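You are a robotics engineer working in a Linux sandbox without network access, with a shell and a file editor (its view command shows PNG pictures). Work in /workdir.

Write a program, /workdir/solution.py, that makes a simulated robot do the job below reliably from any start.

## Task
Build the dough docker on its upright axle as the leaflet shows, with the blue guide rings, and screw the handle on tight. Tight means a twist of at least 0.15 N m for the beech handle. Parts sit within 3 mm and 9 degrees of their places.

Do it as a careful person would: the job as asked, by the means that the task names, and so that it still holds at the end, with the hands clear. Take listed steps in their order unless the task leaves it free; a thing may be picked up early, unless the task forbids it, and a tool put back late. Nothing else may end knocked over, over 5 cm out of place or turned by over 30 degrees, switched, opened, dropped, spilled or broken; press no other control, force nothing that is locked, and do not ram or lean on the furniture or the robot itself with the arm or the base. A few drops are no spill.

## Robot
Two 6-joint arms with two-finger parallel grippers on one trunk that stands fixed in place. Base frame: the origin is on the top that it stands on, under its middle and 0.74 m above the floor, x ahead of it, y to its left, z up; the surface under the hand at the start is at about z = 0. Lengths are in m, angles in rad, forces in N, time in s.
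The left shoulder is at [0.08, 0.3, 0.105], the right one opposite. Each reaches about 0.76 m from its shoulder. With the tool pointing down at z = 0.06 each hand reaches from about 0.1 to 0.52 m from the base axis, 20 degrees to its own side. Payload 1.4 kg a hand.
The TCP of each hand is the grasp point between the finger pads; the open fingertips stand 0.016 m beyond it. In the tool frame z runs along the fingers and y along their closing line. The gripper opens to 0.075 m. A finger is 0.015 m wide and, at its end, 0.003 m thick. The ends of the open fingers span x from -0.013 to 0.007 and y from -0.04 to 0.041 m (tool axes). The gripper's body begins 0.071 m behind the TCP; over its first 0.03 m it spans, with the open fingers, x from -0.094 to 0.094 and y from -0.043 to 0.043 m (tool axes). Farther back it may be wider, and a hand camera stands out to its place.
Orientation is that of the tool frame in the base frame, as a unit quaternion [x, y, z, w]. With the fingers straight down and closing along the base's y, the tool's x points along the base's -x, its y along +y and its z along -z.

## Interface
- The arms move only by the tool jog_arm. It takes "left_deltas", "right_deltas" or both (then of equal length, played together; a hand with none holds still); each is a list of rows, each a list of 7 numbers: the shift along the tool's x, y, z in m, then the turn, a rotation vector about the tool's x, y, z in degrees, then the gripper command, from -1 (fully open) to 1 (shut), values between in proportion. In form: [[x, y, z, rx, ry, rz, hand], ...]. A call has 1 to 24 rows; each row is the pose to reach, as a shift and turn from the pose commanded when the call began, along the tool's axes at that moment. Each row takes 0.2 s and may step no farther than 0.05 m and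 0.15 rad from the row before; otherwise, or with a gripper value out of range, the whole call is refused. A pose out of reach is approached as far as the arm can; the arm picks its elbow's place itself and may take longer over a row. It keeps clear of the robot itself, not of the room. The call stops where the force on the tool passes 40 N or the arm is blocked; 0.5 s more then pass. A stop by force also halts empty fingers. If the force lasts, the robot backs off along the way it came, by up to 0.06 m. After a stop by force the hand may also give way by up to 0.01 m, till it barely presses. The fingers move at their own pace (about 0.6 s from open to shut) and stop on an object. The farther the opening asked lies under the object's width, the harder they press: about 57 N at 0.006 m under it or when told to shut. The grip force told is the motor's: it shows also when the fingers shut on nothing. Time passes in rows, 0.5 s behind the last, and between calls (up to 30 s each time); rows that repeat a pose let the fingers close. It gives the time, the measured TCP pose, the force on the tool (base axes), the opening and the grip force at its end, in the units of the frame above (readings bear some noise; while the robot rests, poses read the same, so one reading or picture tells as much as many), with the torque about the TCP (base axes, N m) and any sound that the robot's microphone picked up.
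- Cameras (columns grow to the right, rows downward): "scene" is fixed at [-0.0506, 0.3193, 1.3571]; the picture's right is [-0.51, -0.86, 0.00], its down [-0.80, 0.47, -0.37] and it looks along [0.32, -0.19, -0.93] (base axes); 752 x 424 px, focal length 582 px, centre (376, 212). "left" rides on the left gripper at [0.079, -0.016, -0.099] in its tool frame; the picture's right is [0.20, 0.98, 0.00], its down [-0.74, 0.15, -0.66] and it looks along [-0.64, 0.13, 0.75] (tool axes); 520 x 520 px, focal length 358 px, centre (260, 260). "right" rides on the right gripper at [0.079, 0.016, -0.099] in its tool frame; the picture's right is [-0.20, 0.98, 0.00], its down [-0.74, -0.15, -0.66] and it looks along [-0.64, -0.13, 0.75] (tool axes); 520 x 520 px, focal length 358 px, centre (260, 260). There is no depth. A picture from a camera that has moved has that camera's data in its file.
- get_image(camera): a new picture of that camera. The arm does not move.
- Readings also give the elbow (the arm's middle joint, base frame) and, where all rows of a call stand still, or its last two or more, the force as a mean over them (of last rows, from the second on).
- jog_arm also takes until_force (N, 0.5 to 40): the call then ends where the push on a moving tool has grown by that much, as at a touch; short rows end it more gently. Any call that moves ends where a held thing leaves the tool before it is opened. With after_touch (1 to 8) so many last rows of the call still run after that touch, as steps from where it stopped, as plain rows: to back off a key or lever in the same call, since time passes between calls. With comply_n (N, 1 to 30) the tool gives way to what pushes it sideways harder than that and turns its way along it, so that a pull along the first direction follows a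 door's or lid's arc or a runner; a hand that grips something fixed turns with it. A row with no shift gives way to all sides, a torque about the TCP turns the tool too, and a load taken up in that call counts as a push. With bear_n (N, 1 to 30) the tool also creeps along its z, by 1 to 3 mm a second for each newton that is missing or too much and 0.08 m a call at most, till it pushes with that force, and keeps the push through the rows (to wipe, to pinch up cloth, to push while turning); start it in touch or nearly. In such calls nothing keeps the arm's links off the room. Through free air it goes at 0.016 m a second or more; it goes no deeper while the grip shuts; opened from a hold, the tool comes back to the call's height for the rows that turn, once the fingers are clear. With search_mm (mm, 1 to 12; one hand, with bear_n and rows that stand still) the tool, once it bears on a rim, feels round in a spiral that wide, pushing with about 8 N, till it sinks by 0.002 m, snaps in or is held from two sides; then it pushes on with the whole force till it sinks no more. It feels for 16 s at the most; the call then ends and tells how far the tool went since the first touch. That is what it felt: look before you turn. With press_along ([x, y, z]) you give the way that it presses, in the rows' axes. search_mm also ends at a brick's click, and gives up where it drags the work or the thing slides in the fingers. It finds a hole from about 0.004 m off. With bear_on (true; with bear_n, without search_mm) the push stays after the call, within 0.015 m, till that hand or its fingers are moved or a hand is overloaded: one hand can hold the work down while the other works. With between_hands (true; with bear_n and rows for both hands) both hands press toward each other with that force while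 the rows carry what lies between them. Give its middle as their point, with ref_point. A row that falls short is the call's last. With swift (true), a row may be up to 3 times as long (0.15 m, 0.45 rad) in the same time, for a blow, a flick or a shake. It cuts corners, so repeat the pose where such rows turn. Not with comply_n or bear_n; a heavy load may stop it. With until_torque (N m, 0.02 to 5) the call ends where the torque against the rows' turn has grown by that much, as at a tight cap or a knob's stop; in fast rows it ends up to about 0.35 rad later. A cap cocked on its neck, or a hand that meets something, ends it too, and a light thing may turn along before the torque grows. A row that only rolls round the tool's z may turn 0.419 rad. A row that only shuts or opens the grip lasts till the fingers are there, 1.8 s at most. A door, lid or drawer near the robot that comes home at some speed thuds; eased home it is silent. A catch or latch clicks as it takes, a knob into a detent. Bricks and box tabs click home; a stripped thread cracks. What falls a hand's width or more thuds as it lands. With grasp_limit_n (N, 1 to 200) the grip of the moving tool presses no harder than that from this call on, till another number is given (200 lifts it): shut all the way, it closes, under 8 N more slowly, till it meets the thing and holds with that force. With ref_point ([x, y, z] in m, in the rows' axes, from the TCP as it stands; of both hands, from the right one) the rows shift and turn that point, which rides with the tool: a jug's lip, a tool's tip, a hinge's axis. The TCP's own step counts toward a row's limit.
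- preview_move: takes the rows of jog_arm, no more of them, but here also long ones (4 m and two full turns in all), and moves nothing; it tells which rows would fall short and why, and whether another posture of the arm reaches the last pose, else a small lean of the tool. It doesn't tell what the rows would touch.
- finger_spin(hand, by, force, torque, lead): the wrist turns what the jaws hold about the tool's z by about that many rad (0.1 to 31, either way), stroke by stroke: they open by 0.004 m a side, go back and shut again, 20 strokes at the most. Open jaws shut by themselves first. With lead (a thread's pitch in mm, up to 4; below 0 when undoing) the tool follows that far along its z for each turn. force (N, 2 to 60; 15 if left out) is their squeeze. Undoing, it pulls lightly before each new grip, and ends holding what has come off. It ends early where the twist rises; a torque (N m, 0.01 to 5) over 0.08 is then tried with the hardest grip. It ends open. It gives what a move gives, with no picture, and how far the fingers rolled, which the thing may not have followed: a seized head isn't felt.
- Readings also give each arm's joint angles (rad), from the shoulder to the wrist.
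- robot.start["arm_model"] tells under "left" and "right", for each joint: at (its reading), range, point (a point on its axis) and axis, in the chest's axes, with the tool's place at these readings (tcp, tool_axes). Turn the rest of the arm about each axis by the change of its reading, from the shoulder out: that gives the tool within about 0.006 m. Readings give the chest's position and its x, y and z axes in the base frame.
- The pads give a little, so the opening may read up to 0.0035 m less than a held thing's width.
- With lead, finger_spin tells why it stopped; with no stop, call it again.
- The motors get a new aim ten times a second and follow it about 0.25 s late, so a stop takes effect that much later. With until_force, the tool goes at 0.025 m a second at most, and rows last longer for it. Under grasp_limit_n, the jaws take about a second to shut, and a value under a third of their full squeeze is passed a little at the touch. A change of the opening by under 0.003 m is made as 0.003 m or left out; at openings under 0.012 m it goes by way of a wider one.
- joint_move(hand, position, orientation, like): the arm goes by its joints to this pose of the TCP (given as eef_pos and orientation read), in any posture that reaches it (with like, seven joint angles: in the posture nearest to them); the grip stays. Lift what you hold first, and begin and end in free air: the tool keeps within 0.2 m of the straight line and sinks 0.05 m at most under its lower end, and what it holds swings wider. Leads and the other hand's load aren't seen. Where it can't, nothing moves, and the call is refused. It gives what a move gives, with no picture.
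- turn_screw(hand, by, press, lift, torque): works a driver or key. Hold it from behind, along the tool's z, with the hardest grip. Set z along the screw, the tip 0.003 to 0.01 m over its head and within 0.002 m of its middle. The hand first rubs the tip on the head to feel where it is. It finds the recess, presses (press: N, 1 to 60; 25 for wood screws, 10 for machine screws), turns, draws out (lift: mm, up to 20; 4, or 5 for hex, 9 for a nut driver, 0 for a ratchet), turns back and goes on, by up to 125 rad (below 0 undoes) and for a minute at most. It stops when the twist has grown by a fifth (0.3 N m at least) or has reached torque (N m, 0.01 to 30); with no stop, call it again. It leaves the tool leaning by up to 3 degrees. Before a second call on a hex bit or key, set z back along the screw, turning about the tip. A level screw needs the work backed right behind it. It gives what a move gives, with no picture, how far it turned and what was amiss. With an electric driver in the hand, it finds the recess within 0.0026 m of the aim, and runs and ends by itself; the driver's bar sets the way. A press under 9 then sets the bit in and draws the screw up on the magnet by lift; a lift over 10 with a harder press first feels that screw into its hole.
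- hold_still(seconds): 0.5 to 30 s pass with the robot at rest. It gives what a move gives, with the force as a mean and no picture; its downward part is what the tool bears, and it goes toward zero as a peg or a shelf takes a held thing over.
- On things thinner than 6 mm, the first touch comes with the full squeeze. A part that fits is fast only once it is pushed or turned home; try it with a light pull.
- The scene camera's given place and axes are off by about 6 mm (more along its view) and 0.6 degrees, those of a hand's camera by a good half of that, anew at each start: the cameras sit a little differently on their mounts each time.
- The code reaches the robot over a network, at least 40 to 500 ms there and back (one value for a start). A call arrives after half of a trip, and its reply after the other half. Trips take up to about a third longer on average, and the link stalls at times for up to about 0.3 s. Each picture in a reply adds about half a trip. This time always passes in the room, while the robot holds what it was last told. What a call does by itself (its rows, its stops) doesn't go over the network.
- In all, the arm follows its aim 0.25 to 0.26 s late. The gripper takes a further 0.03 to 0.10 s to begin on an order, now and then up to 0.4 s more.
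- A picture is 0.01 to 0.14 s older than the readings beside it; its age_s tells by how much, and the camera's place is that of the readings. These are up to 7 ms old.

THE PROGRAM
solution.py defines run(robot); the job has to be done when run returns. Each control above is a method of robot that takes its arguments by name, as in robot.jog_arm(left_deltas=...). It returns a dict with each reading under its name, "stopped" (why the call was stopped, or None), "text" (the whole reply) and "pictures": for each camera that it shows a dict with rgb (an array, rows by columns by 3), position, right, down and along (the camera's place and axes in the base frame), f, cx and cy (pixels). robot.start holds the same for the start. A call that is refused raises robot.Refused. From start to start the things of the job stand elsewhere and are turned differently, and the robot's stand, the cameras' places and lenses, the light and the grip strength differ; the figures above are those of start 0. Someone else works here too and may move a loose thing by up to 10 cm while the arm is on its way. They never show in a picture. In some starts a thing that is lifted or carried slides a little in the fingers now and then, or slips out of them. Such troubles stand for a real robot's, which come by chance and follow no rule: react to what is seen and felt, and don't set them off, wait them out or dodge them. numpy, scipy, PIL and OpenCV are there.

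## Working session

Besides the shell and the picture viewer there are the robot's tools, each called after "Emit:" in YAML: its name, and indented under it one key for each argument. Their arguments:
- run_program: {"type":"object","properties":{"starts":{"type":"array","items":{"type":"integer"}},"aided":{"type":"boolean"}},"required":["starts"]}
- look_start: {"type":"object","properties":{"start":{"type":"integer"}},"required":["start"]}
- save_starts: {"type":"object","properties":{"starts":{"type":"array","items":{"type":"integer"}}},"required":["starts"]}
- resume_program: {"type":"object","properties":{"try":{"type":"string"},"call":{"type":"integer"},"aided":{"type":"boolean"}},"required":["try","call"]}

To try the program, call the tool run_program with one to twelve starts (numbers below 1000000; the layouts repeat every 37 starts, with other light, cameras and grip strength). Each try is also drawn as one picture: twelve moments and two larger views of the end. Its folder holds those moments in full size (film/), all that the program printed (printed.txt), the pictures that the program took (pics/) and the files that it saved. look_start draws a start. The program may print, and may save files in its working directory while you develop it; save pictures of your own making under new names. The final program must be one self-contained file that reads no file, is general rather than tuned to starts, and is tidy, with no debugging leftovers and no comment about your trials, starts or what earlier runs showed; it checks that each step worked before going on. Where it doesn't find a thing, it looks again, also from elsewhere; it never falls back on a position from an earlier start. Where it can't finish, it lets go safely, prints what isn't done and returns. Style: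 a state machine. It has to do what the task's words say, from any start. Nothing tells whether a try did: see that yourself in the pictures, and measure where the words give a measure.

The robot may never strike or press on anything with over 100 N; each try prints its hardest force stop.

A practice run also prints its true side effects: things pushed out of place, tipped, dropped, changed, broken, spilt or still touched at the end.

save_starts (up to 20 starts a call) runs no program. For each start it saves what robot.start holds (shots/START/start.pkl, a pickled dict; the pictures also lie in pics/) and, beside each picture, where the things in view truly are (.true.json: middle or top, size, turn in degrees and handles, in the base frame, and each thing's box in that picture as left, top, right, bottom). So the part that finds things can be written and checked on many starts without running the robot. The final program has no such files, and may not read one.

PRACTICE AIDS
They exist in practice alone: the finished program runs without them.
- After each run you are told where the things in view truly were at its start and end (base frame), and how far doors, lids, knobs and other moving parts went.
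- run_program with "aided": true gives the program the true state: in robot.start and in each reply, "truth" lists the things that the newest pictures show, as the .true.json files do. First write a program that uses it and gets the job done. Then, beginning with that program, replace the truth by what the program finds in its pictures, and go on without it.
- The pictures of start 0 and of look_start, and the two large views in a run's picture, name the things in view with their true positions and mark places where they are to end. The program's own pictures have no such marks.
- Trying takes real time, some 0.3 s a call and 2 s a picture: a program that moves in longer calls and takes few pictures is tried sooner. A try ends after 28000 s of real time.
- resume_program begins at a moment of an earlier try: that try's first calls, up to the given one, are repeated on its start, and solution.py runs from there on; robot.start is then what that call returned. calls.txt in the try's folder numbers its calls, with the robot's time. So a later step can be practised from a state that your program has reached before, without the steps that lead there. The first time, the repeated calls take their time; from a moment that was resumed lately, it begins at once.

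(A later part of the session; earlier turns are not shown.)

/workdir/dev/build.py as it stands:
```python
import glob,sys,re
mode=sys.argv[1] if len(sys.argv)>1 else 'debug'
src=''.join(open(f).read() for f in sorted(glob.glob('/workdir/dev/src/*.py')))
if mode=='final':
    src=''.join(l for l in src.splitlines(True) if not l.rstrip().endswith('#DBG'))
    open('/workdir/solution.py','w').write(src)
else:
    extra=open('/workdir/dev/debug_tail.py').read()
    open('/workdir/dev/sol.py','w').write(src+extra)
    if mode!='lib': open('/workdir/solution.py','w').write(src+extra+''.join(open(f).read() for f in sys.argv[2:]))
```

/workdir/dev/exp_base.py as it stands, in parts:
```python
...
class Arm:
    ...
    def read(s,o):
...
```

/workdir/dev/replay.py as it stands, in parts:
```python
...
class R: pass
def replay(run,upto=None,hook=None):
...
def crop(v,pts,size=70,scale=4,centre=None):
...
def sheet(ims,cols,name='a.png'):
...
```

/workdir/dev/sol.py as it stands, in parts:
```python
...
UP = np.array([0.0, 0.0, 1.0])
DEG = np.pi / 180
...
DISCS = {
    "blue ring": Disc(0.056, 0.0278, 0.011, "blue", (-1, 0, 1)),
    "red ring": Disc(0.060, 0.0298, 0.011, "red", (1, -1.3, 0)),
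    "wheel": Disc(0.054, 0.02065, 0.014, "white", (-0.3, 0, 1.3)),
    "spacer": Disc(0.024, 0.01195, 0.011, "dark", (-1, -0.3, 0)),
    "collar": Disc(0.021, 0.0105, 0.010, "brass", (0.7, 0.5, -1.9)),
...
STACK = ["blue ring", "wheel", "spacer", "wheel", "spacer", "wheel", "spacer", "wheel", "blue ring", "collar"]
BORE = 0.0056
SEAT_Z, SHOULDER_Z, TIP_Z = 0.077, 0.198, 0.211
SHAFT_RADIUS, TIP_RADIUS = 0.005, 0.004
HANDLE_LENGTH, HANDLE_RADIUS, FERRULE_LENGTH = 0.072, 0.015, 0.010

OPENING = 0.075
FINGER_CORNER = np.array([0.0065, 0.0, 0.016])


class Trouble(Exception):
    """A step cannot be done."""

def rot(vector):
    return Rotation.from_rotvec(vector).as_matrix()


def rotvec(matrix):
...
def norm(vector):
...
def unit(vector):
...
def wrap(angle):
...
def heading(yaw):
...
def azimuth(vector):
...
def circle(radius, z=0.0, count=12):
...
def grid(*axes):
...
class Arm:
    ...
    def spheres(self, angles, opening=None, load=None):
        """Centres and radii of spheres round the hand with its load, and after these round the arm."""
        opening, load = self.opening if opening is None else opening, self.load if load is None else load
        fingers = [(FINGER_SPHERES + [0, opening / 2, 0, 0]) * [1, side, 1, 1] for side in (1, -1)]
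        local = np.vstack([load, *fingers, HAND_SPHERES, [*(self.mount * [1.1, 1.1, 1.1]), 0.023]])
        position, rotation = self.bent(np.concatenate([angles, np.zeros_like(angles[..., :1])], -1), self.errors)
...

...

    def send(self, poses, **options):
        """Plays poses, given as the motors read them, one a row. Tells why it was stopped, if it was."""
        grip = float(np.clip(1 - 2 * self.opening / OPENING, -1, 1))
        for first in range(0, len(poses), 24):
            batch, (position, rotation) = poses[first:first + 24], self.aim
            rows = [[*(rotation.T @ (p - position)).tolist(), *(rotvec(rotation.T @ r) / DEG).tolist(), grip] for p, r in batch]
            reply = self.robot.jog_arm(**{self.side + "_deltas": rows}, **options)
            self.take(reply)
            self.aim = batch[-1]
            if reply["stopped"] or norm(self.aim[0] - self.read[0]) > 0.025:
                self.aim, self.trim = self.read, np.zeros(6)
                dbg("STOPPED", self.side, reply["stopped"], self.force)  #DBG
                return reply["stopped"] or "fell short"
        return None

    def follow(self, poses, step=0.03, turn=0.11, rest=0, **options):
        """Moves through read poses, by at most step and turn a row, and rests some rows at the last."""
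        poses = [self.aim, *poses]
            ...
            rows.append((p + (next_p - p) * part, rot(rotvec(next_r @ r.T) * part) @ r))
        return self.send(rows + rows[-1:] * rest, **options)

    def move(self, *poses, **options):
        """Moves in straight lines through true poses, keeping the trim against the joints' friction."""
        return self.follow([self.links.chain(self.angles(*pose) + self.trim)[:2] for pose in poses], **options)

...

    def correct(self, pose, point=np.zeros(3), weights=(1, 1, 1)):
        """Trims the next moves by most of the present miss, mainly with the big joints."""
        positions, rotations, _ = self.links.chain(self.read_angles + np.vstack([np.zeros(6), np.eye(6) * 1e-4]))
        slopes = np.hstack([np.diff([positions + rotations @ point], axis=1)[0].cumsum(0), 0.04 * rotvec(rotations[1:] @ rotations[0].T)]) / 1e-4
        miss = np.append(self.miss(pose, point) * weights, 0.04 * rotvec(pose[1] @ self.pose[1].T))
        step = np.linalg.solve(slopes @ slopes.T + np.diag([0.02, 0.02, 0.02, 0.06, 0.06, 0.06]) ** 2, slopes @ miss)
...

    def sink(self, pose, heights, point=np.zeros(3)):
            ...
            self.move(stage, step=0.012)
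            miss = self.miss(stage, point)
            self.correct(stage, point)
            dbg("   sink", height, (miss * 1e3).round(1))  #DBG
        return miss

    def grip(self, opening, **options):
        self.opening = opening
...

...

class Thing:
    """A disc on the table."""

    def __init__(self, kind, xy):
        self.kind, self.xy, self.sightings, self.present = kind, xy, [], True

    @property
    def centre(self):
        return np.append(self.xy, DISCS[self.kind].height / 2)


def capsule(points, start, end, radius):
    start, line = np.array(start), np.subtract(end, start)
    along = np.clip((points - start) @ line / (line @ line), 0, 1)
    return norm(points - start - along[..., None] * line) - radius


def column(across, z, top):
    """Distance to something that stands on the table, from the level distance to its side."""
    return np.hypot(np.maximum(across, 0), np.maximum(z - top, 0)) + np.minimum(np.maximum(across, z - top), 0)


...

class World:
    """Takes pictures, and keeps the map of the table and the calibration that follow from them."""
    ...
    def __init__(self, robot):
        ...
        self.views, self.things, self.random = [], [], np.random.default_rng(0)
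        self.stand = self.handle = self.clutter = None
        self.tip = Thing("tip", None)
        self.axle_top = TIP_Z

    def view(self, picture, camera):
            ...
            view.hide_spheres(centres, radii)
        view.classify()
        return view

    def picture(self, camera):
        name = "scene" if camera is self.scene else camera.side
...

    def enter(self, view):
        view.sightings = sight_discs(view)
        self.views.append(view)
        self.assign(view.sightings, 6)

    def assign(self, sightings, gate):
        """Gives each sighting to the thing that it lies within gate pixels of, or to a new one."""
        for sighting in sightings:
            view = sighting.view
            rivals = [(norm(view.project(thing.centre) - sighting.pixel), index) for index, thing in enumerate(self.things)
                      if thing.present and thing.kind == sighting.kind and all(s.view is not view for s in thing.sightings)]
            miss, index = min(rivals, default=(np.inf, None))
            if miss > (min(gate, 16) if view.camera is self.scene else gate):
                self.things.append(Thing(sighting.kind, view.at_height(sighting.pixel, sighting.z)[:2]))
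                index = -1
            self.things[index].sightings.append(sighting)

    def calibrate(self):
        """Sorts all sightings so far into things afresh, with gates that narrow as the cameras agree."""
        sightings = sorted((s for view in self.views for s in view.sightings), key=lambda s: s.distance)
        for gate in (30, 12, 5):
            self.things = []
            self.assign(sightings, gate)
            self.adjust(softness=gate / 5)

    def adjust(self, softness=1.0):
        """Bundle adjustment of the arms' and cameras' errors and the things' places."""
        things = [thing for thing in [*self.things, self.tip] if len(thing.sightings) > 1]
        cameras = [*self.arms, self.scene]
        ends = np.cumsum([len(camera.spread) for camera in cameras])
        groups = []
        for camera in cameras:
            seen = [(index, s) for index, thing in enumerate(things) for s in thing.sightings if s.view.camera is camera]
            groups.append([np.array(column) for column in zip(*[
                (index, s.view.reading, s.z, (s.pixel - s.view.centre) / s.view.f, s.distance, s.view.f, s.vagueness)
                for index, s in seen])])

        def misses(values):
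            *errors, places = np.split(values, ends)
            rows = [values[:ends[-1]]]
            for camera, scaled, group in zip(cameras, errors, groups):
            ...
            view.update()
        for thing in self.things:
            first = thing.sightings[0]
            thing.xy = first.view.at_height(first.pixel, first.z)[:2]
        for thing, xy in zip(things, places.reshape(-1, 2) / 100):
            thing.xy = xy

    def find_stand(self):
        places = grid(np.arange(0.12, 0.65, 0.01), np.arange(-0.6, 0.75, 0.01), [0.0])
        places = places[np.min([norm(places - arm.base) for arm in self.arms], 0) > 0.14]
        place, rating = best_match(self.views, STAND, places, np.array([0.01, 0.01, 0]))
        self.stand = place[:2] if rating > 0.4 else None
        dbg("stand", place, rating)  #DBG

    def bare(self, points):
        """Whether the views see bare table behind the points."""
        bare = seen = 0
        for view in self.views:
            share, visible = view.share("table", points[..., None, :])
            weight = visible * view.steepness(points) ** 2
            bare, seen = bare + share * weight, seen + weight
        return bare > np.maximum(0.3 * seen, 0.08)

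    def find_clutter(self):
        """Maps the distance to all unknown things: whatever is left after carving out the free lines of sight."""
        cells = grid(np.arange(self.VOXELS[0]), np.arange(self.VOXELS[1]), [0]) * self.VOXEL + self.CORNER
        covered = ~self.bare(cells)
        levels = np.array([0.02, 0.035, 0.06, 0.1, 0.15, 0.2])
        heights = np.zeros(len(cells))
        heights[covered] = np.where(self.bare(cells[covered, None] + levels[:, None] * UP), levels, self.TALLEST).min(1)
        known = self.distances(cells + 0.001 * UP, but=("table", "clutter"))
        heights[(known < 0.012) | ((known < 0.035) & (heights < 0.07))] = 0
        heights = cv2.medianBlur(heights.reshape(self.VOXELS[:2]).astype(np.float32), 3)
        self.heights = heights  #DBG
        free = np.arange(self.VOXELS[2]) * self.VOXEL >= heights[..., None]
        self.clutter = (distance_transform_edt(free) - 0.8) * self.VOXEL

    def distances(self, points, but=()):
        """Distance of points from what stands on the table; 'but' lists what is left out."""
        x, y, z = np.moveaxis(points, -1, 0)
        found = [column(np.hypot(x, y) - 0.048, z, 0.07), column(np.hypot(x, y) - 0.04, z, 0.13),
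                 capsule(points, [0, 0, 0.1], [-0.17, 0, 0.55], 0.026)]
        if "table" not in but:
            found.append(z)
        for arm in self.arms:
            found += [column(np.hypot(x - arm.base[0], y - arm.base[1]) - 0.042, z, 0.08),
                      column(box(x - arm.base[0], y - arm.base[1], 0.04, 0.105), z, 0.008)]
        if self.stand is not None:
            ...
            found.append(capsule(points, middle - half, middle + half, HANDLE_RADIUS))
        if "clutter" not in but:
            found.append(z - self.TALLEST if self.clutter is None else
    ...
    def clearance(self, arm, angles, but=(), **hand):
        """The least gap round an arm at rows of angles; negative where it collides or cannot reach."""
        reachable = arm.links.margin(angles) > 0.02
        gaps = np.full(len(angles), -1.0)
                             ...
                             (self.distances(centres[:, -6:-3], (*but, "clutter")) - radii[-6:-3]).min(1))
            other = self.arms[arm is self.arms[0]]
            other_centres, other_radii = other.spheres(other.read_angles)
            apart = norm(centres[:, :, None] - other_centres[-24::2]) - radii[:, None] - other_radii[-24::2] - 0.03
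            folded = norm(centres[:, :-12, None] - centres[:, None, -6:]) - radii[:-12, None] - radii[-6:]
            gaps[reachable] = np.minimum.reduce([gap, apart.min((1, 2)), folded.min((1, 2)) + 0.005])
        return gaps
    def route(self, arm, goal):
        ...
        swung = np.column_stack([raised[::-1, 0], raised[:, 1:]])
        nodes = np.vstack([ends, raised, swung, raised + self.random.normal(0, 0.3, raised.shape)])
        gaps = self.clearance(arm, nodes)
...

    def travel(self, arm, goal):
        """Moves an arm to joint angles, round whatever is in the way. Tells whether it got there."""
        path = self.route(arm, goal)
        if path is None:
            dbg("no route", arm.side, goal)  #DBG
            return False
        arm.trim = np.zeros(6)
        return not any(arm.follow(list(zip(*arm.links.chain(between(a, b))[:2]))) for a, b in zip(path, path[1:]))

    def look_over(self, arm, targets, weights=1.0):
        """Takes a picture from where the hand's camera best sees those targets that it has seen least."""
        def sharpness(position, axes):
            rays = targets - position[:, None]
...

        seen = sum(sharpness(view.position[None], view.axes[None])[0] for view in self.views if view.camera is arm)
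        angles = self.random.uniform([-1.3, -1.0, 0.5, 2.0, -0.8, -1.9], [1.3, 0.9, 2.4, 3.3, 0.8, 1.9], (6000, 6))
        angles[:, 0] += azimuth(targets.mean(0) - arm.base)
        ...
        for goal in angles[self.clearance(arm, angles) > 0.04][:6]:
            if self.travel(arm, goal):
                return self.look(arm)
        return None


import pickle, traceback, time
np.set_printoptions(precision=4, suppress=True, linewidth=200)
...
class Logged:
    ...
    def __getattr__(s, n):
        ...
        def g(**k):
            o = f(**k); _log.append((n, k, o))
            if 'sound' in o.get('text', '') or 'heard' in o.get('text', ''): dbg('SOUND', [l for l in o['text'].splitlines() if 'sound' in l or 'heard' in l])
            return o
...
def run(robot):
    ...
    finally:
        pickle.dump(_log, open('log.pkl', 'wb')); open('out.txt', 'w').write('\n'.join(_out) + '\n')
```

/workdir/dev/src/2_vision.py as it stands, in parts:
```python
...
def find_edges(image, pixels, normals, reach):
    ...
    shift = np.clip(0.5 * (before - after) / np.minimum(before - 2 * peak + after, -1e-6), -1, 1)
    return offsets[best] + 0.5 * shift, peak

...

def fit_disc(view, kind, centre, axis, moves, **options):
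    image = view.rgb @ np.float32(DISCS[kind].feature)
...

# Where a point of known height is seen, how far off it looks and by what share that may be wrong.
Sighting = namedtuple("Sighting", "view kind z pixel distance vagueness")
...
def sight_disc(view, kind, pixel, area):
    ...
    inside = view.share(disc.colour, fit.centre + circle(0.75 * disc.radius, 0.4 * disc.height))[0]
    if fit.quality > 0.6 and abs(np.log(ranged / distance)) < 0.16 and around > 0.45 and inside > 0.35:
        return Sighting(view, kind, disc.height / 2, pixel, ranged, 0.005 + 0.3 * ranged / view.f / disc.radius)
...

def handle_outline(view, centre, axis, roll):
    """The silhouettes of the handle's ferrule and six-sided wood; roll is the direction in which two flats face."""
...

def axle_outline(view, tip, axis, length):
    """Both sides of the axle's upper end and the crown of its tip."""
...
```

View /workdir/dev/a.png

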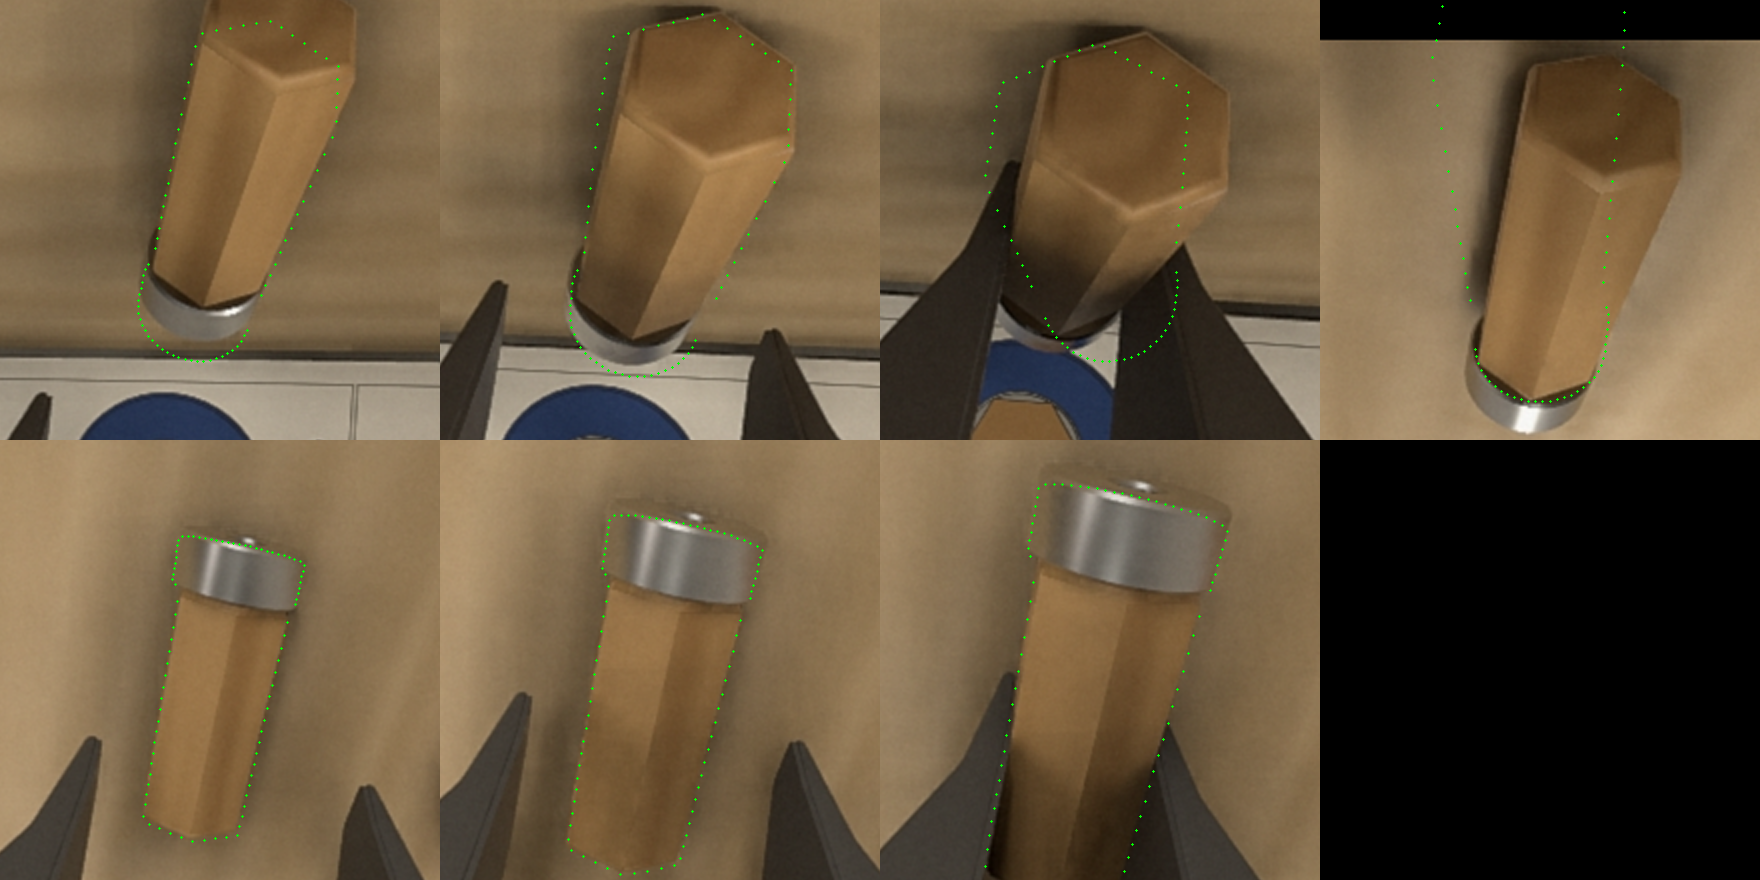

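```bash
cd /workdir/dev; cat > t20.py <<'EOF'
from replay import *
ims=[]
def inhand(run,cases):
    w,L=replay(run);a=w.arms[0];allv=w.views;w.views=[v for v in allv if v.call<36]
    a.find_fingertips([v for v in w.views if v.camera is a]);w.calibrate()
    for v in allv:
        v.update()
        if v.call not in cases: continue
        kind,local,lean=cases[v.call];p,R=a.bent(v.reading,a.errors);axis=R@[-np.sin(lean),0,-np.cos(lean)]
        c=p+R@local;moves=np.zeros((4,6));moves[:3,:3]=np.diag([0.003,0.0007,0.003])@R.T;moves[3,3:]=R[:,1]*5*DEG
        print(v.call,kind,end=' ')
        for d in ([0,0,0],[0.002,0,0],[0,0,0.002]):
            if kind=='handle': f=fit_handle(v,c+R@d,axis,[R[:,1]],moves,reaches=(8,4,2,1.5))
            else: f=fit_disc(v,kind,c+R@d,axis,moves,reaches=(8,4,2,1.5))
            ax=R.T@f.axis;print((R.T@(f.centre-p)*1e3).round(1),round(np.arctan2(-ax[0],-ax[2])/DEG,1),round(f.quality,2),end=' | ')
        print()
        pts=handle_outline(v,f.centre,f.axis,R[:,1])[0] if kind=='handle' else disc_outline(v,kind,f.centre,f.axis)[0]
        sz=240 if kind=='handle' else 200 if kind!='spacer' else 100
        ims.append(cv2.resize(crop(v,pts[v.pixels(pts)[1]],size=sz,scale=3,centre=f.centre),(440,440),interpolation=cv2.INTER_AREA))
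h=('handle',[0.008,0,0.0057],78*DEG)
inhand('012',{82:h,86:h})
b=('blue ring',[0.0029,0,0.0132],33*DEG);s=('spacer',)+b[1:];wh=('wheel',[0.0021,0,0.012],33*DEG)
inhand('010',{49:b,59:b,81:wh,88:wh,135:s,145:s})
sheet(ims,4)
EOF
rm -f a.png; python3 t20.py
```

```text
Traceback (most recent call last):
  File "/workdir/dev/t20.py", line 24, in <module>
    sheet(ims,4)
    ~~~~~^^^^^^^
  File "/workdir/dev/replay.py", line 24, in sheet
    cv2.imwrite(name,np.vstack([np.hstack(ims[i:i+cols]) for i in range(0,len(ims),cols)]))
                     ~~~~~~~~~^^^^^^^^^^^^^^^^^^^^^^^^^^^^^^^^^^^^^^^^^^^^^^^^^^^^^^^^^^^^
ValueError: need at least one array to concatenate
```

View /workdir/dev/a.png

```text
The path /workdir/dev/a.png does not exist. Please provide a valid path.
```

```bash
cd /workdir/dev; sed -i 's/{82:h,86:h}/{81:h,85:h}/; s/{49:b,59:b,81:wh,88:wh,135:s,145:s}/{48:b,58:b,80:wh,87:wh,134:s,144:s}/' t20.py; python3 t20.py
```

```text
81 handle [6.7 0.1 6.9] 82.8 0.45 | [8.1 0.2 7.3] 78.6 0.39 | [6.7 0.1 7. ] 82.6 0.41 | 
85 handle [6.8 0.1 6.8] 83.1 0.48 | [8.1 0.2 6.8] 79.6 0.43 | [6.7 0.1 6.9] 83.1 0.45 | 
48 blue ring [ 3.2  0.1 12.1] 33.2 1.0 | [ 3.5  0.1 11.7] 33.4 1.0 | [ 2.6  0.2 13. ] 32.9 0.97 | 
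58 blue ring [ 3.2  0.3 12.2] 33.2 1.0 | [ 3.6  0.2 11.6] 33.4 1.0 | [ 2.7  0.4 12.9] 32.9 1.0 | 
80 wheel [ 2.7  0.2 10.6] 32.8 0.76 | [3.3 0.1 9.8] 33.0 0.78 | [ 1.9  0.3 11.6] 32.6 0.76 | 
87 wheel [ 2.3  0.3 11.6] 33.5 0.44 | [ 2.7  0.2 11.1] 33.6 0.46 | [ 1.7  0.4 12.4] 33.3 0.44 | 
134 spacer [ 2.9  0.  13.2] 33.0 0.0 | [ 4.9  0.  13.2] 33.0 0.0 | [ 2.9  0.  15.2] 33.0 0.0 | 
144 spacer [ 2.9 -0.  13.2] 33.0 0.0 | [ 4.9 -0.  13.2] 33.0 0.0 | [ 2.9  0.  15.2] 33.0 0.0 | 
```

View /workdir/dev/a.png

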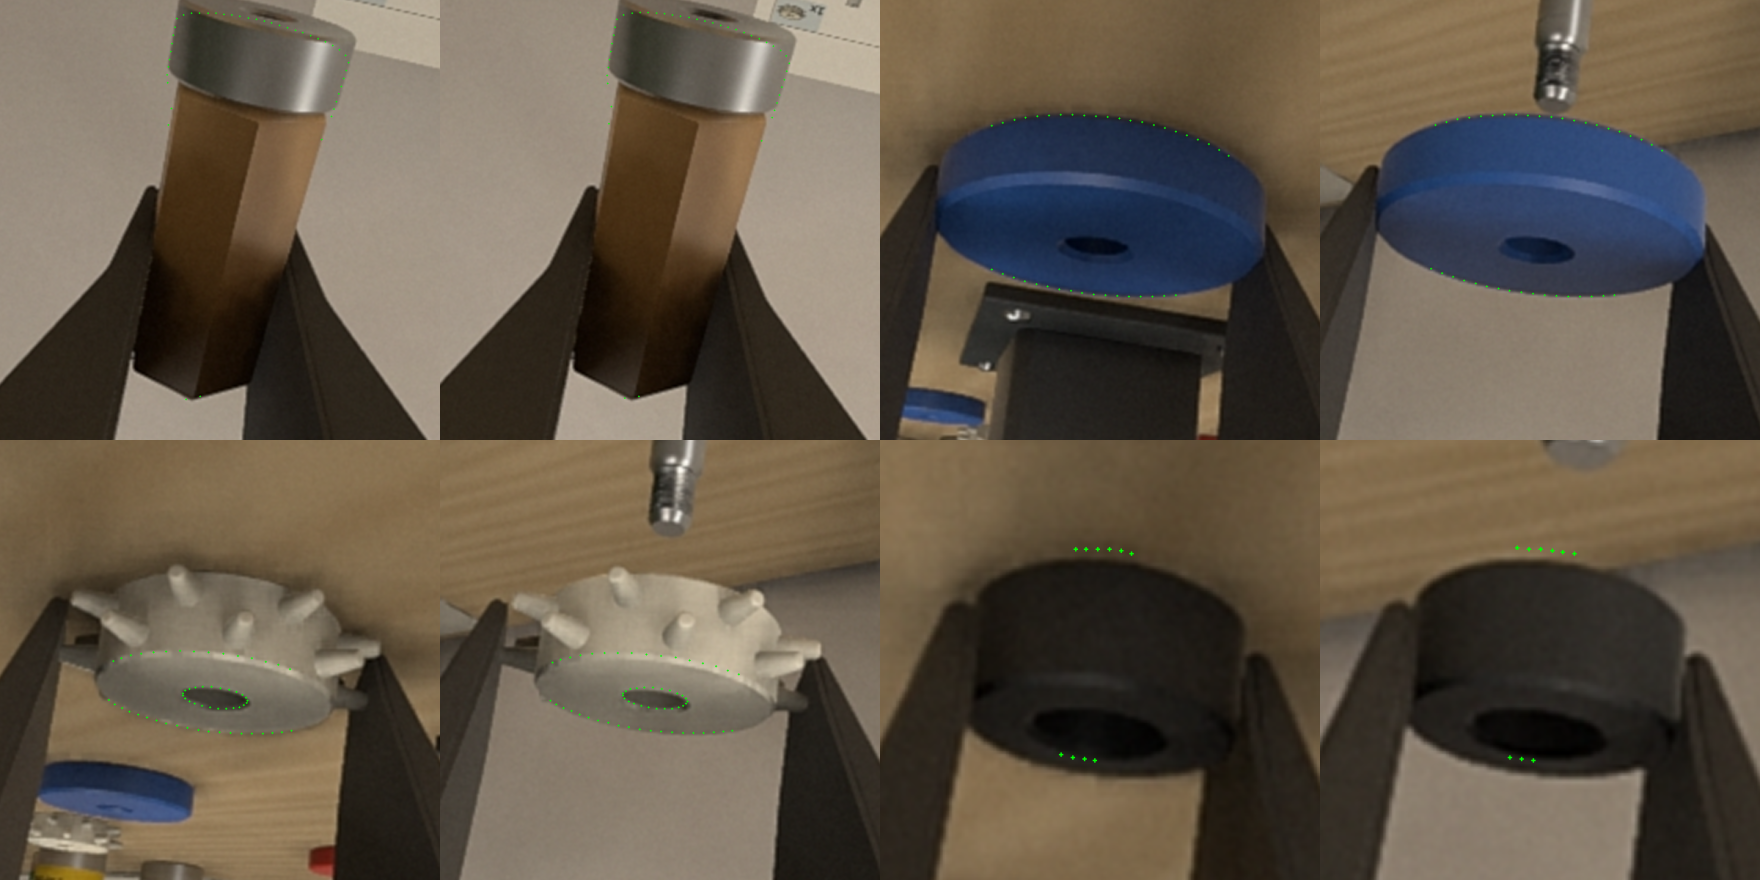

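```bash
cd /workdir/dev; python3 - <<'EOF'
s=open('src/2_vision.py').read()
a=s.index('def handle_outline');b=s.index('def axle_outline')
s=s[:a]+'''def handle_outline(view, centre, axis):
    """The edges by which the handle is measured from its side: the ferrule's band and the wood's flanks."""
    end = centre - axis * HANDLE_LENGTH / 2
    side = unit(np.cross(axis, end - view.position))
    near = np.cross(axis, side)
    graze = np.arccos(HANDLE_RADIUS / ((view.position - end) @ near))
    arc = np.linspace(-0.8, 0.8, 20)[:, None] * graze
    rim = np.cos(arc) * near + np.sin(arc) * side
    flanks = np.repeat([np.cos(graze) * near + np.sin(graze) * side * sense for sense in (1, -1)], 22, 0)
    rises = np.tile(np.append(np.linspace(0.0015, 0.009, 14), np.linspace(0.013, 0.036, 8)), 2)[:, None]
    points = end + np.vstack([rim * HANDLE_RADIUS + axis * 0.0003, rim * HANDLE_RADIUS + axis * FERRULE_LENGTH,
                              flanks * np.where(rises < FERRULE_LENGTH, HANDLE_RADIUS, 0.0142) + axis * rises])
    tangents = np.vstack([np.cross(axis, rim)] * 2 + [np.tile(axis, (len(flanks), 1))])
    return points, outward(view, points, tangents, np.vstack([np.tile(axis, (2 * len(rim), 1)), flanks]))


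def fit_part(view, kind, centre, axis, moves, **options):
    if kind == "handle":
        return fit_outline(view, view.tones(), lambda *pose: handle_outline(view, *pose), centre, axis, moves, **options)
    image = view.rgb @ np.float32(DISCS[kind].feature)
    return fit_outline(view, image, lambda *pose: disc_outline(view, kind, *pose), centre, axis, moves, **options)


'''+s[b:]
a=s.index('def fit_disc');b=s.index('# Where a point of known')
s=s[:a]+s[b:]
s=s.replace('fit_disc(','fit_part(')
open('src/2_vision.py','w').write(s)
s=open('t20.py').read()
s=s.replace("f=fit_handle(v,c+R@d,axis,[R[:,1]],moves","f=fit_part(v,kind,c+R@d,axis,moves").replace('fit_disc','fit_part').replace("handle_outline(v,f.centre,f.axis,R[:,1])","handle_outline(v,f.centre,f.axis)").replace("        print(v.call,kind","        v.hidden[:]=0;print(v.call,kind").replace("{81:h,85:h}","{75:h,81:h}").replace("size=sz,scale=3,centre=f.centre","size=sz,scale=3")
open('t20.py','w').write(s)
EOF
python3 build.py lib; rm -f a.png; python3 t20.py
```

```text
75 handle [7.4 1.  6.8] 76.8 0.39 | [8.6 0.5 5.4] 78.5 0.31 | [7.7 1.  6.9] 77.8 0.33 | 
81 handle [9.3 0.1 5.1] 80.0 0.54 | [9.3 0.1 5.2] 80.1 0.56 | [9.2 0.1 5.2] 80.2 0.56 | 
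48 blue ring [ 3.2  0.1 12. ] 33.3 0.96 | [ 3.3  0.  12. ] 33.3 0.96 | [ 3.2  0.1 12.1] 33.2 0.96 | 
58 blue ring [ 3.6  0.1 11.6] 33.4 0.97 | [ 3.6  0.1 11.5] 33.4 0.97 | [ 3.5  0.1 11.7] 33.4 0.96 | 
80 wheel [ 0.3  0.6 13.6] 32.2 0.74 | [ 0.6  0.6 13.3] 32.3 0.73 | [ 0.   0.7 14. ] 32.1 0.73 | 
87 wheel [ 0.7  0.7 13.6] 33.0 0.4 | [ 0.7  0.6 13.6] 33.0 0.4 | [ 0.1  0.7 14.4] 32.9 0.45 | 
134 spacer [ 3.8 -0.  11.9] 32.3 0.74 | [ 4.  -0.1 11.7] 32.5 0.74 | [ 3.6 -0.  12.2] 32.1 0.74 | 
144 spacer [ 3.7 -0.  12.1] 32.3 0.74 | [ 3.8 -0.  11.9] 32.5 0.75 | [ 3.5  0.  12.4] 32.1 0.74 | 
```

View /workdir/dev/a.png

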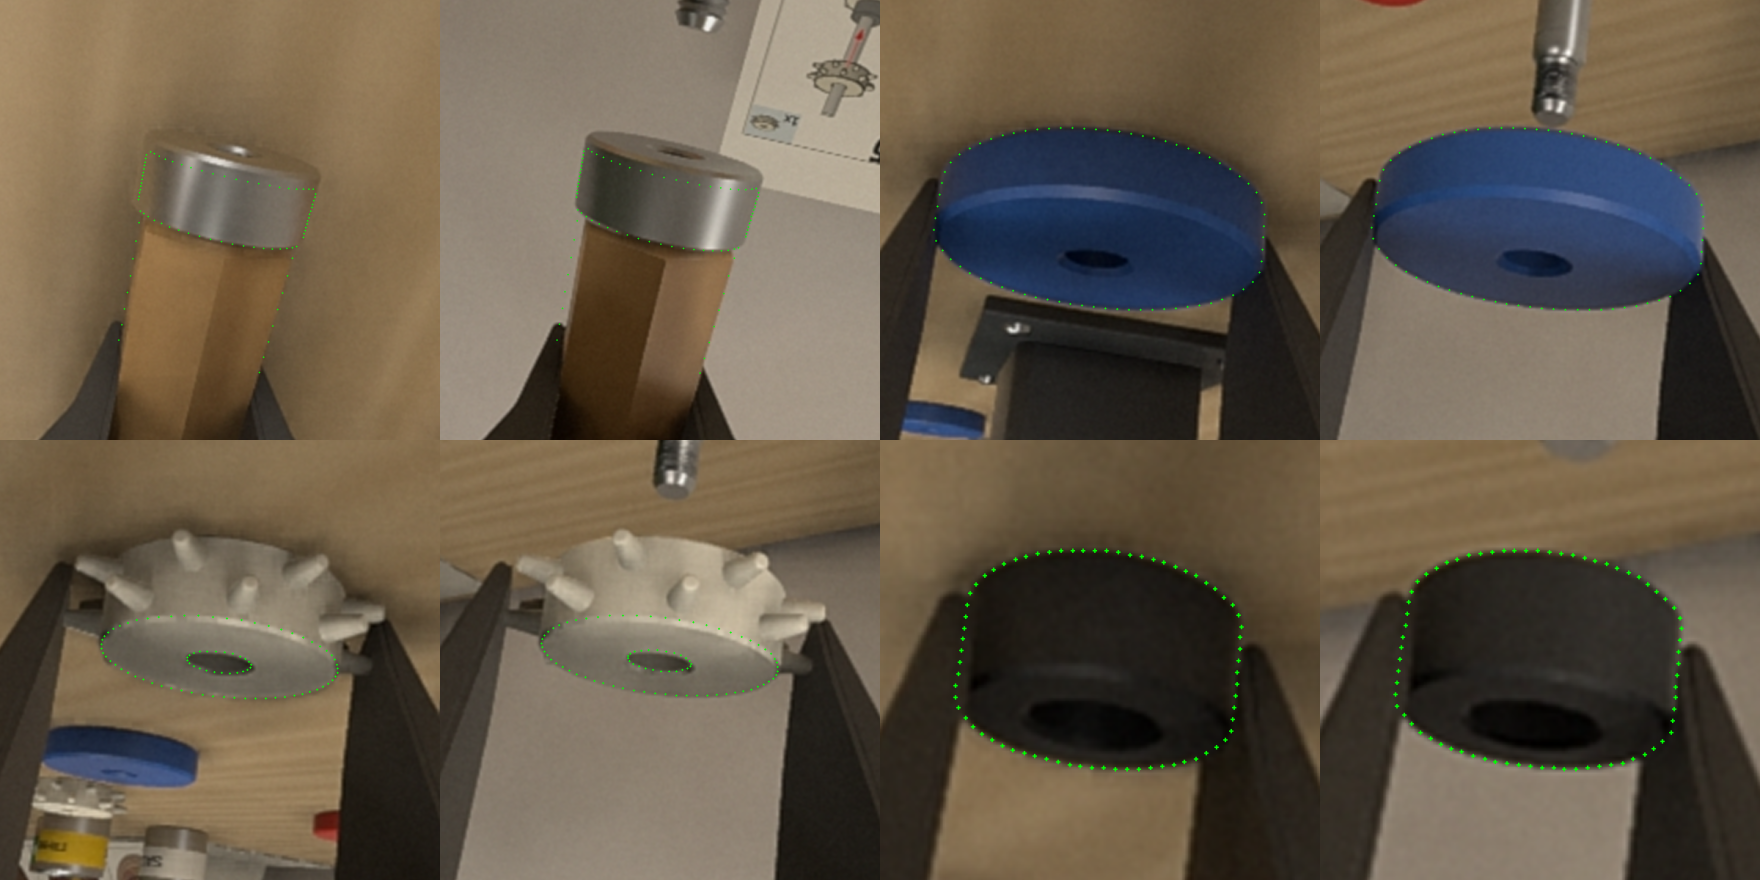

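```bash
cd /workdir/dev; python3 - <<'EOF'
s=open('src/1_base.py').read()
s=s.replace('0.072, 0.015, 0.010','0.072, 0.015, 0.012')
s=s.replace('''OPENING = 0.075
FINGER_CORNER = np.array([0.0065, 0.0, 0.016])
''','''HANDLE_FLATS, THREAD_PITCH = 0.026, 0.00125
OPENING = 0.075
''')
open('src/1_base.py','w').write(s)

s=open('src/2_vision.py').read()
s=s.replace('np.linspace(0.0015, 0.009, 14), np.linspace(0.013, 0.036, 8)','np.linspace(0.0015, 0.011, 14), np.linspace(0.015, 0.036, 8)').replace('axis * 0.0003, rim','axis * 0.0007, rim')
s=s.replace('''    if fit.quality > 0.6 and abs(np.log(ranged / distance)) < 0.16 and around > 0.45 and inside > 0.35:''','''    bored = kind != "wheel" or view.share("white", fit.centre + circle(0.3 * BORE, disc.height / 2))[0] < 0.5
    if fit.quality > 0.6 and abs(np.log(ranged / distance)) < 0.16 and around > 0.45 and inside > 0.35 and bored:''')
open('src/2_vision.py','w').write(s)

s=open('src/3_arm.py').read()
s=s.replace('''        fingers = [(FINGER_SPHERES + [0, opening / 2, 0, 0]) * [1, side, 1, 1] for side in (1, -1)]
        local = np.vstack([load, *fingers, HAND_SPHERES, [*(self.mount * [1.1, 1.1, 1.1]), 0.023]])''','''        fingers = ((FINGER_SPHERES + [0, opening / 2, 0, 0])[:, None] * [[1, 1, 1, 1], [1, -1, 1, 1]]).reshape(-1, 4)
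        local = np.vstack([load, fingers, HAND_SPHERES, [*(1.1 * self.mount), 0.023]])''')
s=s.replace('''"""Centres and radii of spheres round the hand with its load, and after these round the arm."""
        opening, load = self.opening if''','''"""Centres and radii of spheres round the load, the fingers, the hand and the arm, in this order."""
        opening, load = self.width if''')
a=s.index('    def send(');b=s.index('    def follow(')
s=s[:a]+'''    def send(self, poses, **options):
        """Plays poses, given as the motors read them, one a row."""
        grip = float(np.clip(1 - 2 * self.opening / OPENING, -1, 1))
        for first in range(0, len(poses), 24):
            batch, (position, rotation) = poses[first:first + 24], self.aim
            rows = [[*(rotation.T @ (p - position)).tolist(), *(rotvec(rotation.T @ r) / DEG).tolist(), grip] for p, r in batch]
            reply = self.robot.jog_arm(**{self.side + "_deltas": rows}, **options)
            self.take(reply)
            self.aim = batch[-1]
            if reply["stopped"]:
                self.aim, self.trim = self.read, np.zeros(6)
                raise Stopped(f"the {self.side} arm was {reply['stopped']}")
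            if norm(self.aim[0] - self.read[0]) > 0.04:
                raise Stopped(f"the {self.side} arm fell short")

'''+s[b:]
s=s.replace('''def follow(self, poses, step=0.03, turn=0.11, rest=0, **options):
        """Moves through read poses, by at most step and turn a row, and rests some rows at the last."""''','''def follow(self, poses, step=0.03, turn=0.11):
        """Moves through read poses, by at most step and turn a row."""''').replace('return self.send(rows + rows[-1:] * rest, **options)','self.send(rows)')
s=s.replace('''        return self.follow([self.links.chain(self.angles(*pose) + self.trim)[:2] for pose in poses], **options)''','''        angles = np.array([self.angles(*pose) for pose in poses]) + self.trim
        if self.links.margin(angles).min() < -0.03:
            raise Trouble(f"the {self.side} arm cannot reach")
        self.follow(list(zip(*self.links.chain(angles)[:2])), **options)''')
s=s.replace('''            dbg("   sink", height, (miss * 1e3).round(1))  #DBG
        return miss
''','''        dbg("   sink", height, (miss * 1e3).round(1))  #DBG
''').replace('''            miss = self.miss(stage, point)
''','''            miss = self.miss(stage, point)  #DBG
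''')
s=s.replace('def correct(self, pose, point=np.zeros(3), weights=(1, 1, 1)):','def correct(self, pose, point=np.zeros(3)):').replace('self.miss(pose, point) * weights','self.miss(pose, point)')
s=s.replace('''        slopes = np.hstack([np.diff([positions + rotations @ point], axis=1)[0].cumsum(0), 0.04 * rotvec(rotations[1:] @ rotations[0].T)]) / 1e-4''','''        points = positions + rotations @ point
        slopes = np.hstack([points[1:] - points[0], 0.04 * rotvec(rotations[1:] @ rotations[0].T)]) / 1e-4''')
a=s.index('    def grip(')
s=s[:a]+'''    def grip(self, opening, force=200):
        self.opening = opening
        self.send([self.aim] * 3, grasp_limit_n=force)
'''
open('src/3_arm.py','w').write(s)
s=open('src/1_base.py').read()
s=s.replace('''def rot(vector)''','''class Stopped(Trouble):
    """An arm has not got to where it was sent."""


def rot(vector)''')
open('src/1_base.py','w').write(s)

s=open('src/4_world.py').read()
a=s.index('class Thing');b=s.index('def capsule')
s=s[:a]+s[b:]
s=s.replace('''class World:''','''class Thing:
    """A disc or the handle, lying on the table; the handle's yaw is its heading from the ferrule."""

    def __init__(self, kind, xy, yaw=0.0):
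        self.kind, self.xy, self.yaw, self.sightings, self.present = kind, xy, yaw, [], True
        if kind in DISCS:
            self.span, self.length, self.height, self.axis = DISCS[kind].span, DISCS[kind].height, DISCS[kind].height, UP
        else:
            self.span, self.length, self.height, self.axis = HANDLE_FLATS, HANDLE_LENGTH, 2 * HANDLE_RADIUS, heading(yaw)

    @property
    def centre(self):
        return np.append(self.xy, self.height / 2)

    def distance(self, points):
        if self.kind in DISCS:
            return column(norm(points[..., :2] - self.xy) - self.span / 2, points[..., 2], self.height)
        return capsule(points, self.centre - 0.026 * self.axis, self.centre + 0.026 * self.axis, HANDLE_RADIUS)


class World:''')
s=s.replace('self.stand = self.handle = self.clutter = None','self.stand = self.clutter = None')
a=s.index('    def enter(');b=s.index('    def adjust(')
s=s[:a]+'''    def enter(self, view):
        """Adds the discs that a view shows, and strikes out the things whose places it shows empty."""
        view.sightings, known = sight_discs(view), list(self.things)
        self.views.append(view)
        self.assign(view.sightings, 0.008)
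        if view.camera is not self.scene and view.camera.fingertips is None:
            return
        for thing in known:
            if thing.present and all(sighting.view is not view for sighting in thing.sightings):
                bare, visible = view.share("table", thing.centre + circle(0.35 * thing.span, 0.3 * thing.height))
                displaced = any(thing.distance(new.centre) < 0.3 * new.span for new in self.things[len(known):])
                if displaced or (bare > 0.75 and visible > 0.8 and view.steepness(thing.centre) > 0.35):
                    thing.present = False
                    dbg("gone", thing.kind, thing.xy, displaced)  #DBG

    def assign(self, sightings, gate):
        """Gives each sighting to the thing that lies within the gate of its line of sight, or to a new one."""
        for sighting in sightings:
            view, ray = sighting.view, sighting.view.ray(sighting.pixel)
            rivals = [(norm(np.cross(thing.centre - view.position, ray)), index) for index, thing in enumerate(self.things)
                      if thing.present and thing.kind == sighting.kind and all(s.view is not view for s in thing.sightings)]
            miss, index = min(rivals, default=(np.inf, None))
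            if miss > gate:
                self.things.append(Thing(sighting.kind, view.at_height(sighting.pixel, sighting.z)[:2]))
                index = -1
            self.things[index].sightings.append(sighting)

    def calibrate(self, arm):
        """Sorts an arm's sightings into things afresh, with gates that narrow as the cameras come to agree."""
        views = [view for view in self.views if view.camera is arm]
        arm.find_fingertips(views)
        for gate in (0.045, 0.02, 0.008):
            for thing in self.things:
                thing.sightings = [s for s in thing.sightings if s.view.camera is not arm]
            self.things = [thing for thing in self.things if thing.sightings or thing.kind == "handle"]
            self.assign(sorted((s for view in views for s in view.sightings), key=lambda s: s.distance), gate)
            self.adjust(softness=gate / 0.008)
        self.find_stand()
        self.find_handle(self.views)
        self.find_clutter()

'''+s[b:]
s=s.replace('''        for thing in self.things:
            first = thing.sightings[0]
            thing.xy = first.view.at_height(first.pixel, first.z)[:2]
''','''        for thing in self.things:
            for sighting in thing.sightings[:1]:
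                thing.xy = sighting.view.at_height(sighting.pixel, sighting.z)[:2]
''')
a=s.index('    def find_stand');b=s.index('    def bare')
s=s[:a]+'''    def find_stand(self):
        if len(self.tip.sightings) > 1:
            return
        places = grid(np.arange(0.12, 0.65, 0.01), np.arange(-0.6, 0.75, 0.01), [0.0])
        places = places[np.min([norm(places - arm.base) for arm in self.arms], 0) > 0.14]
        place, rating = best_match(self.views, STAND, places, np.array([0.01, 0.01, 0]))
        self.stand = place[:2] if rating > 0.4 else None
        dbg("stand", place, rating)  #DBG

    def find_tip(self):
        """Measures the axle's tip in the hand cameras' views, and calibrates the arms by it as well."""
        self.tip.xy = self.stand
        views = [view for view in self.views if view.camera is not self.scene and view.bare_axle]
        for reach in (0.014, 0.005):
            sightings = (sight_tip(view, np.append(self.tip.xy, TIP_Z), view.bare_axle, reach) for view in views)
            self.tip.sightings = [sighting for sighting in sightings if sighting]
            self.adjust(softness=3)
            self.adjust()
        good = [s for s in self.tip.sightings if norm(s.view.project(np.append(self.tip.xy, TIP_Z)) - s.pixel) < 3]
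        dbg("tip", self.tip.xy, [(s.view.project(np.append(self.tip.xy, TIP_Z)) - s.pixel).round(1).tolist() for s in self.tip.sightings])  #DBG
        if len(good) > 2:
            self.stand = self.tip.xy
        return good

    def find_handle(self, views):
        """Finds the handle in some views; a handle that was known elsewhere is struck out."""
        places = grid(np.arange(-0.1, 0.7, 0.008), np.arange(-0.6, 0.85, 0.008), [0.0])
        places = places[match(views, [("beech", 0.018 * UP[None])], places) > 0.5]
        if self.stand is not None:
            places = places[abs(norm(places[:, :2] - self.stand) - 0.3) < 0.25]
        if len(places):
            places = (places[:, None] + grid([0], [0], np.arange(0, 360, 15) * DEG)).reshape(-1, 3)
            place, rating = best_match(views, HANDLE, places, np.array([0.008, 0.008, 15 * DEG]))
            dbg("handle", place * [1, 1, 1 / DEG], rating)  #DBG
            if rating > 0.75:
                for thing in self.things:
                    thing.present = thing.present and thing.kind != "handle"
                self.things.append(Thing("handle", place[:2], place[2]))

'''+s[b:]
s=s.replace('''        view.classify()
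        return view
''','''        view.classify()
        view.bare_axle = min(TIP_Z - self.seat, 0.06) if not len(self.arms[0].load) + len(self.arms[1].load) else 0
        return view
''')
s=s.replace('self.axle_top = TIP_Z','self.seat, self.axle_top = SEAT_Z, TIP_Z')
s=s.replace('''        known = self.distances(cells + 0.001 * UP, but=("table", "clutter"))
''','''        known = np.min([self.distances(cells, but=("table", "clutter", *self.things))]
                       + [thing.distance(cells) for thing in self.things if len(thing.sightings) != 1], 0)
''')
a=s.index('        for thing in self.things:\n            if thing.present and not any');b=s.index('        if "clutter" not in but')
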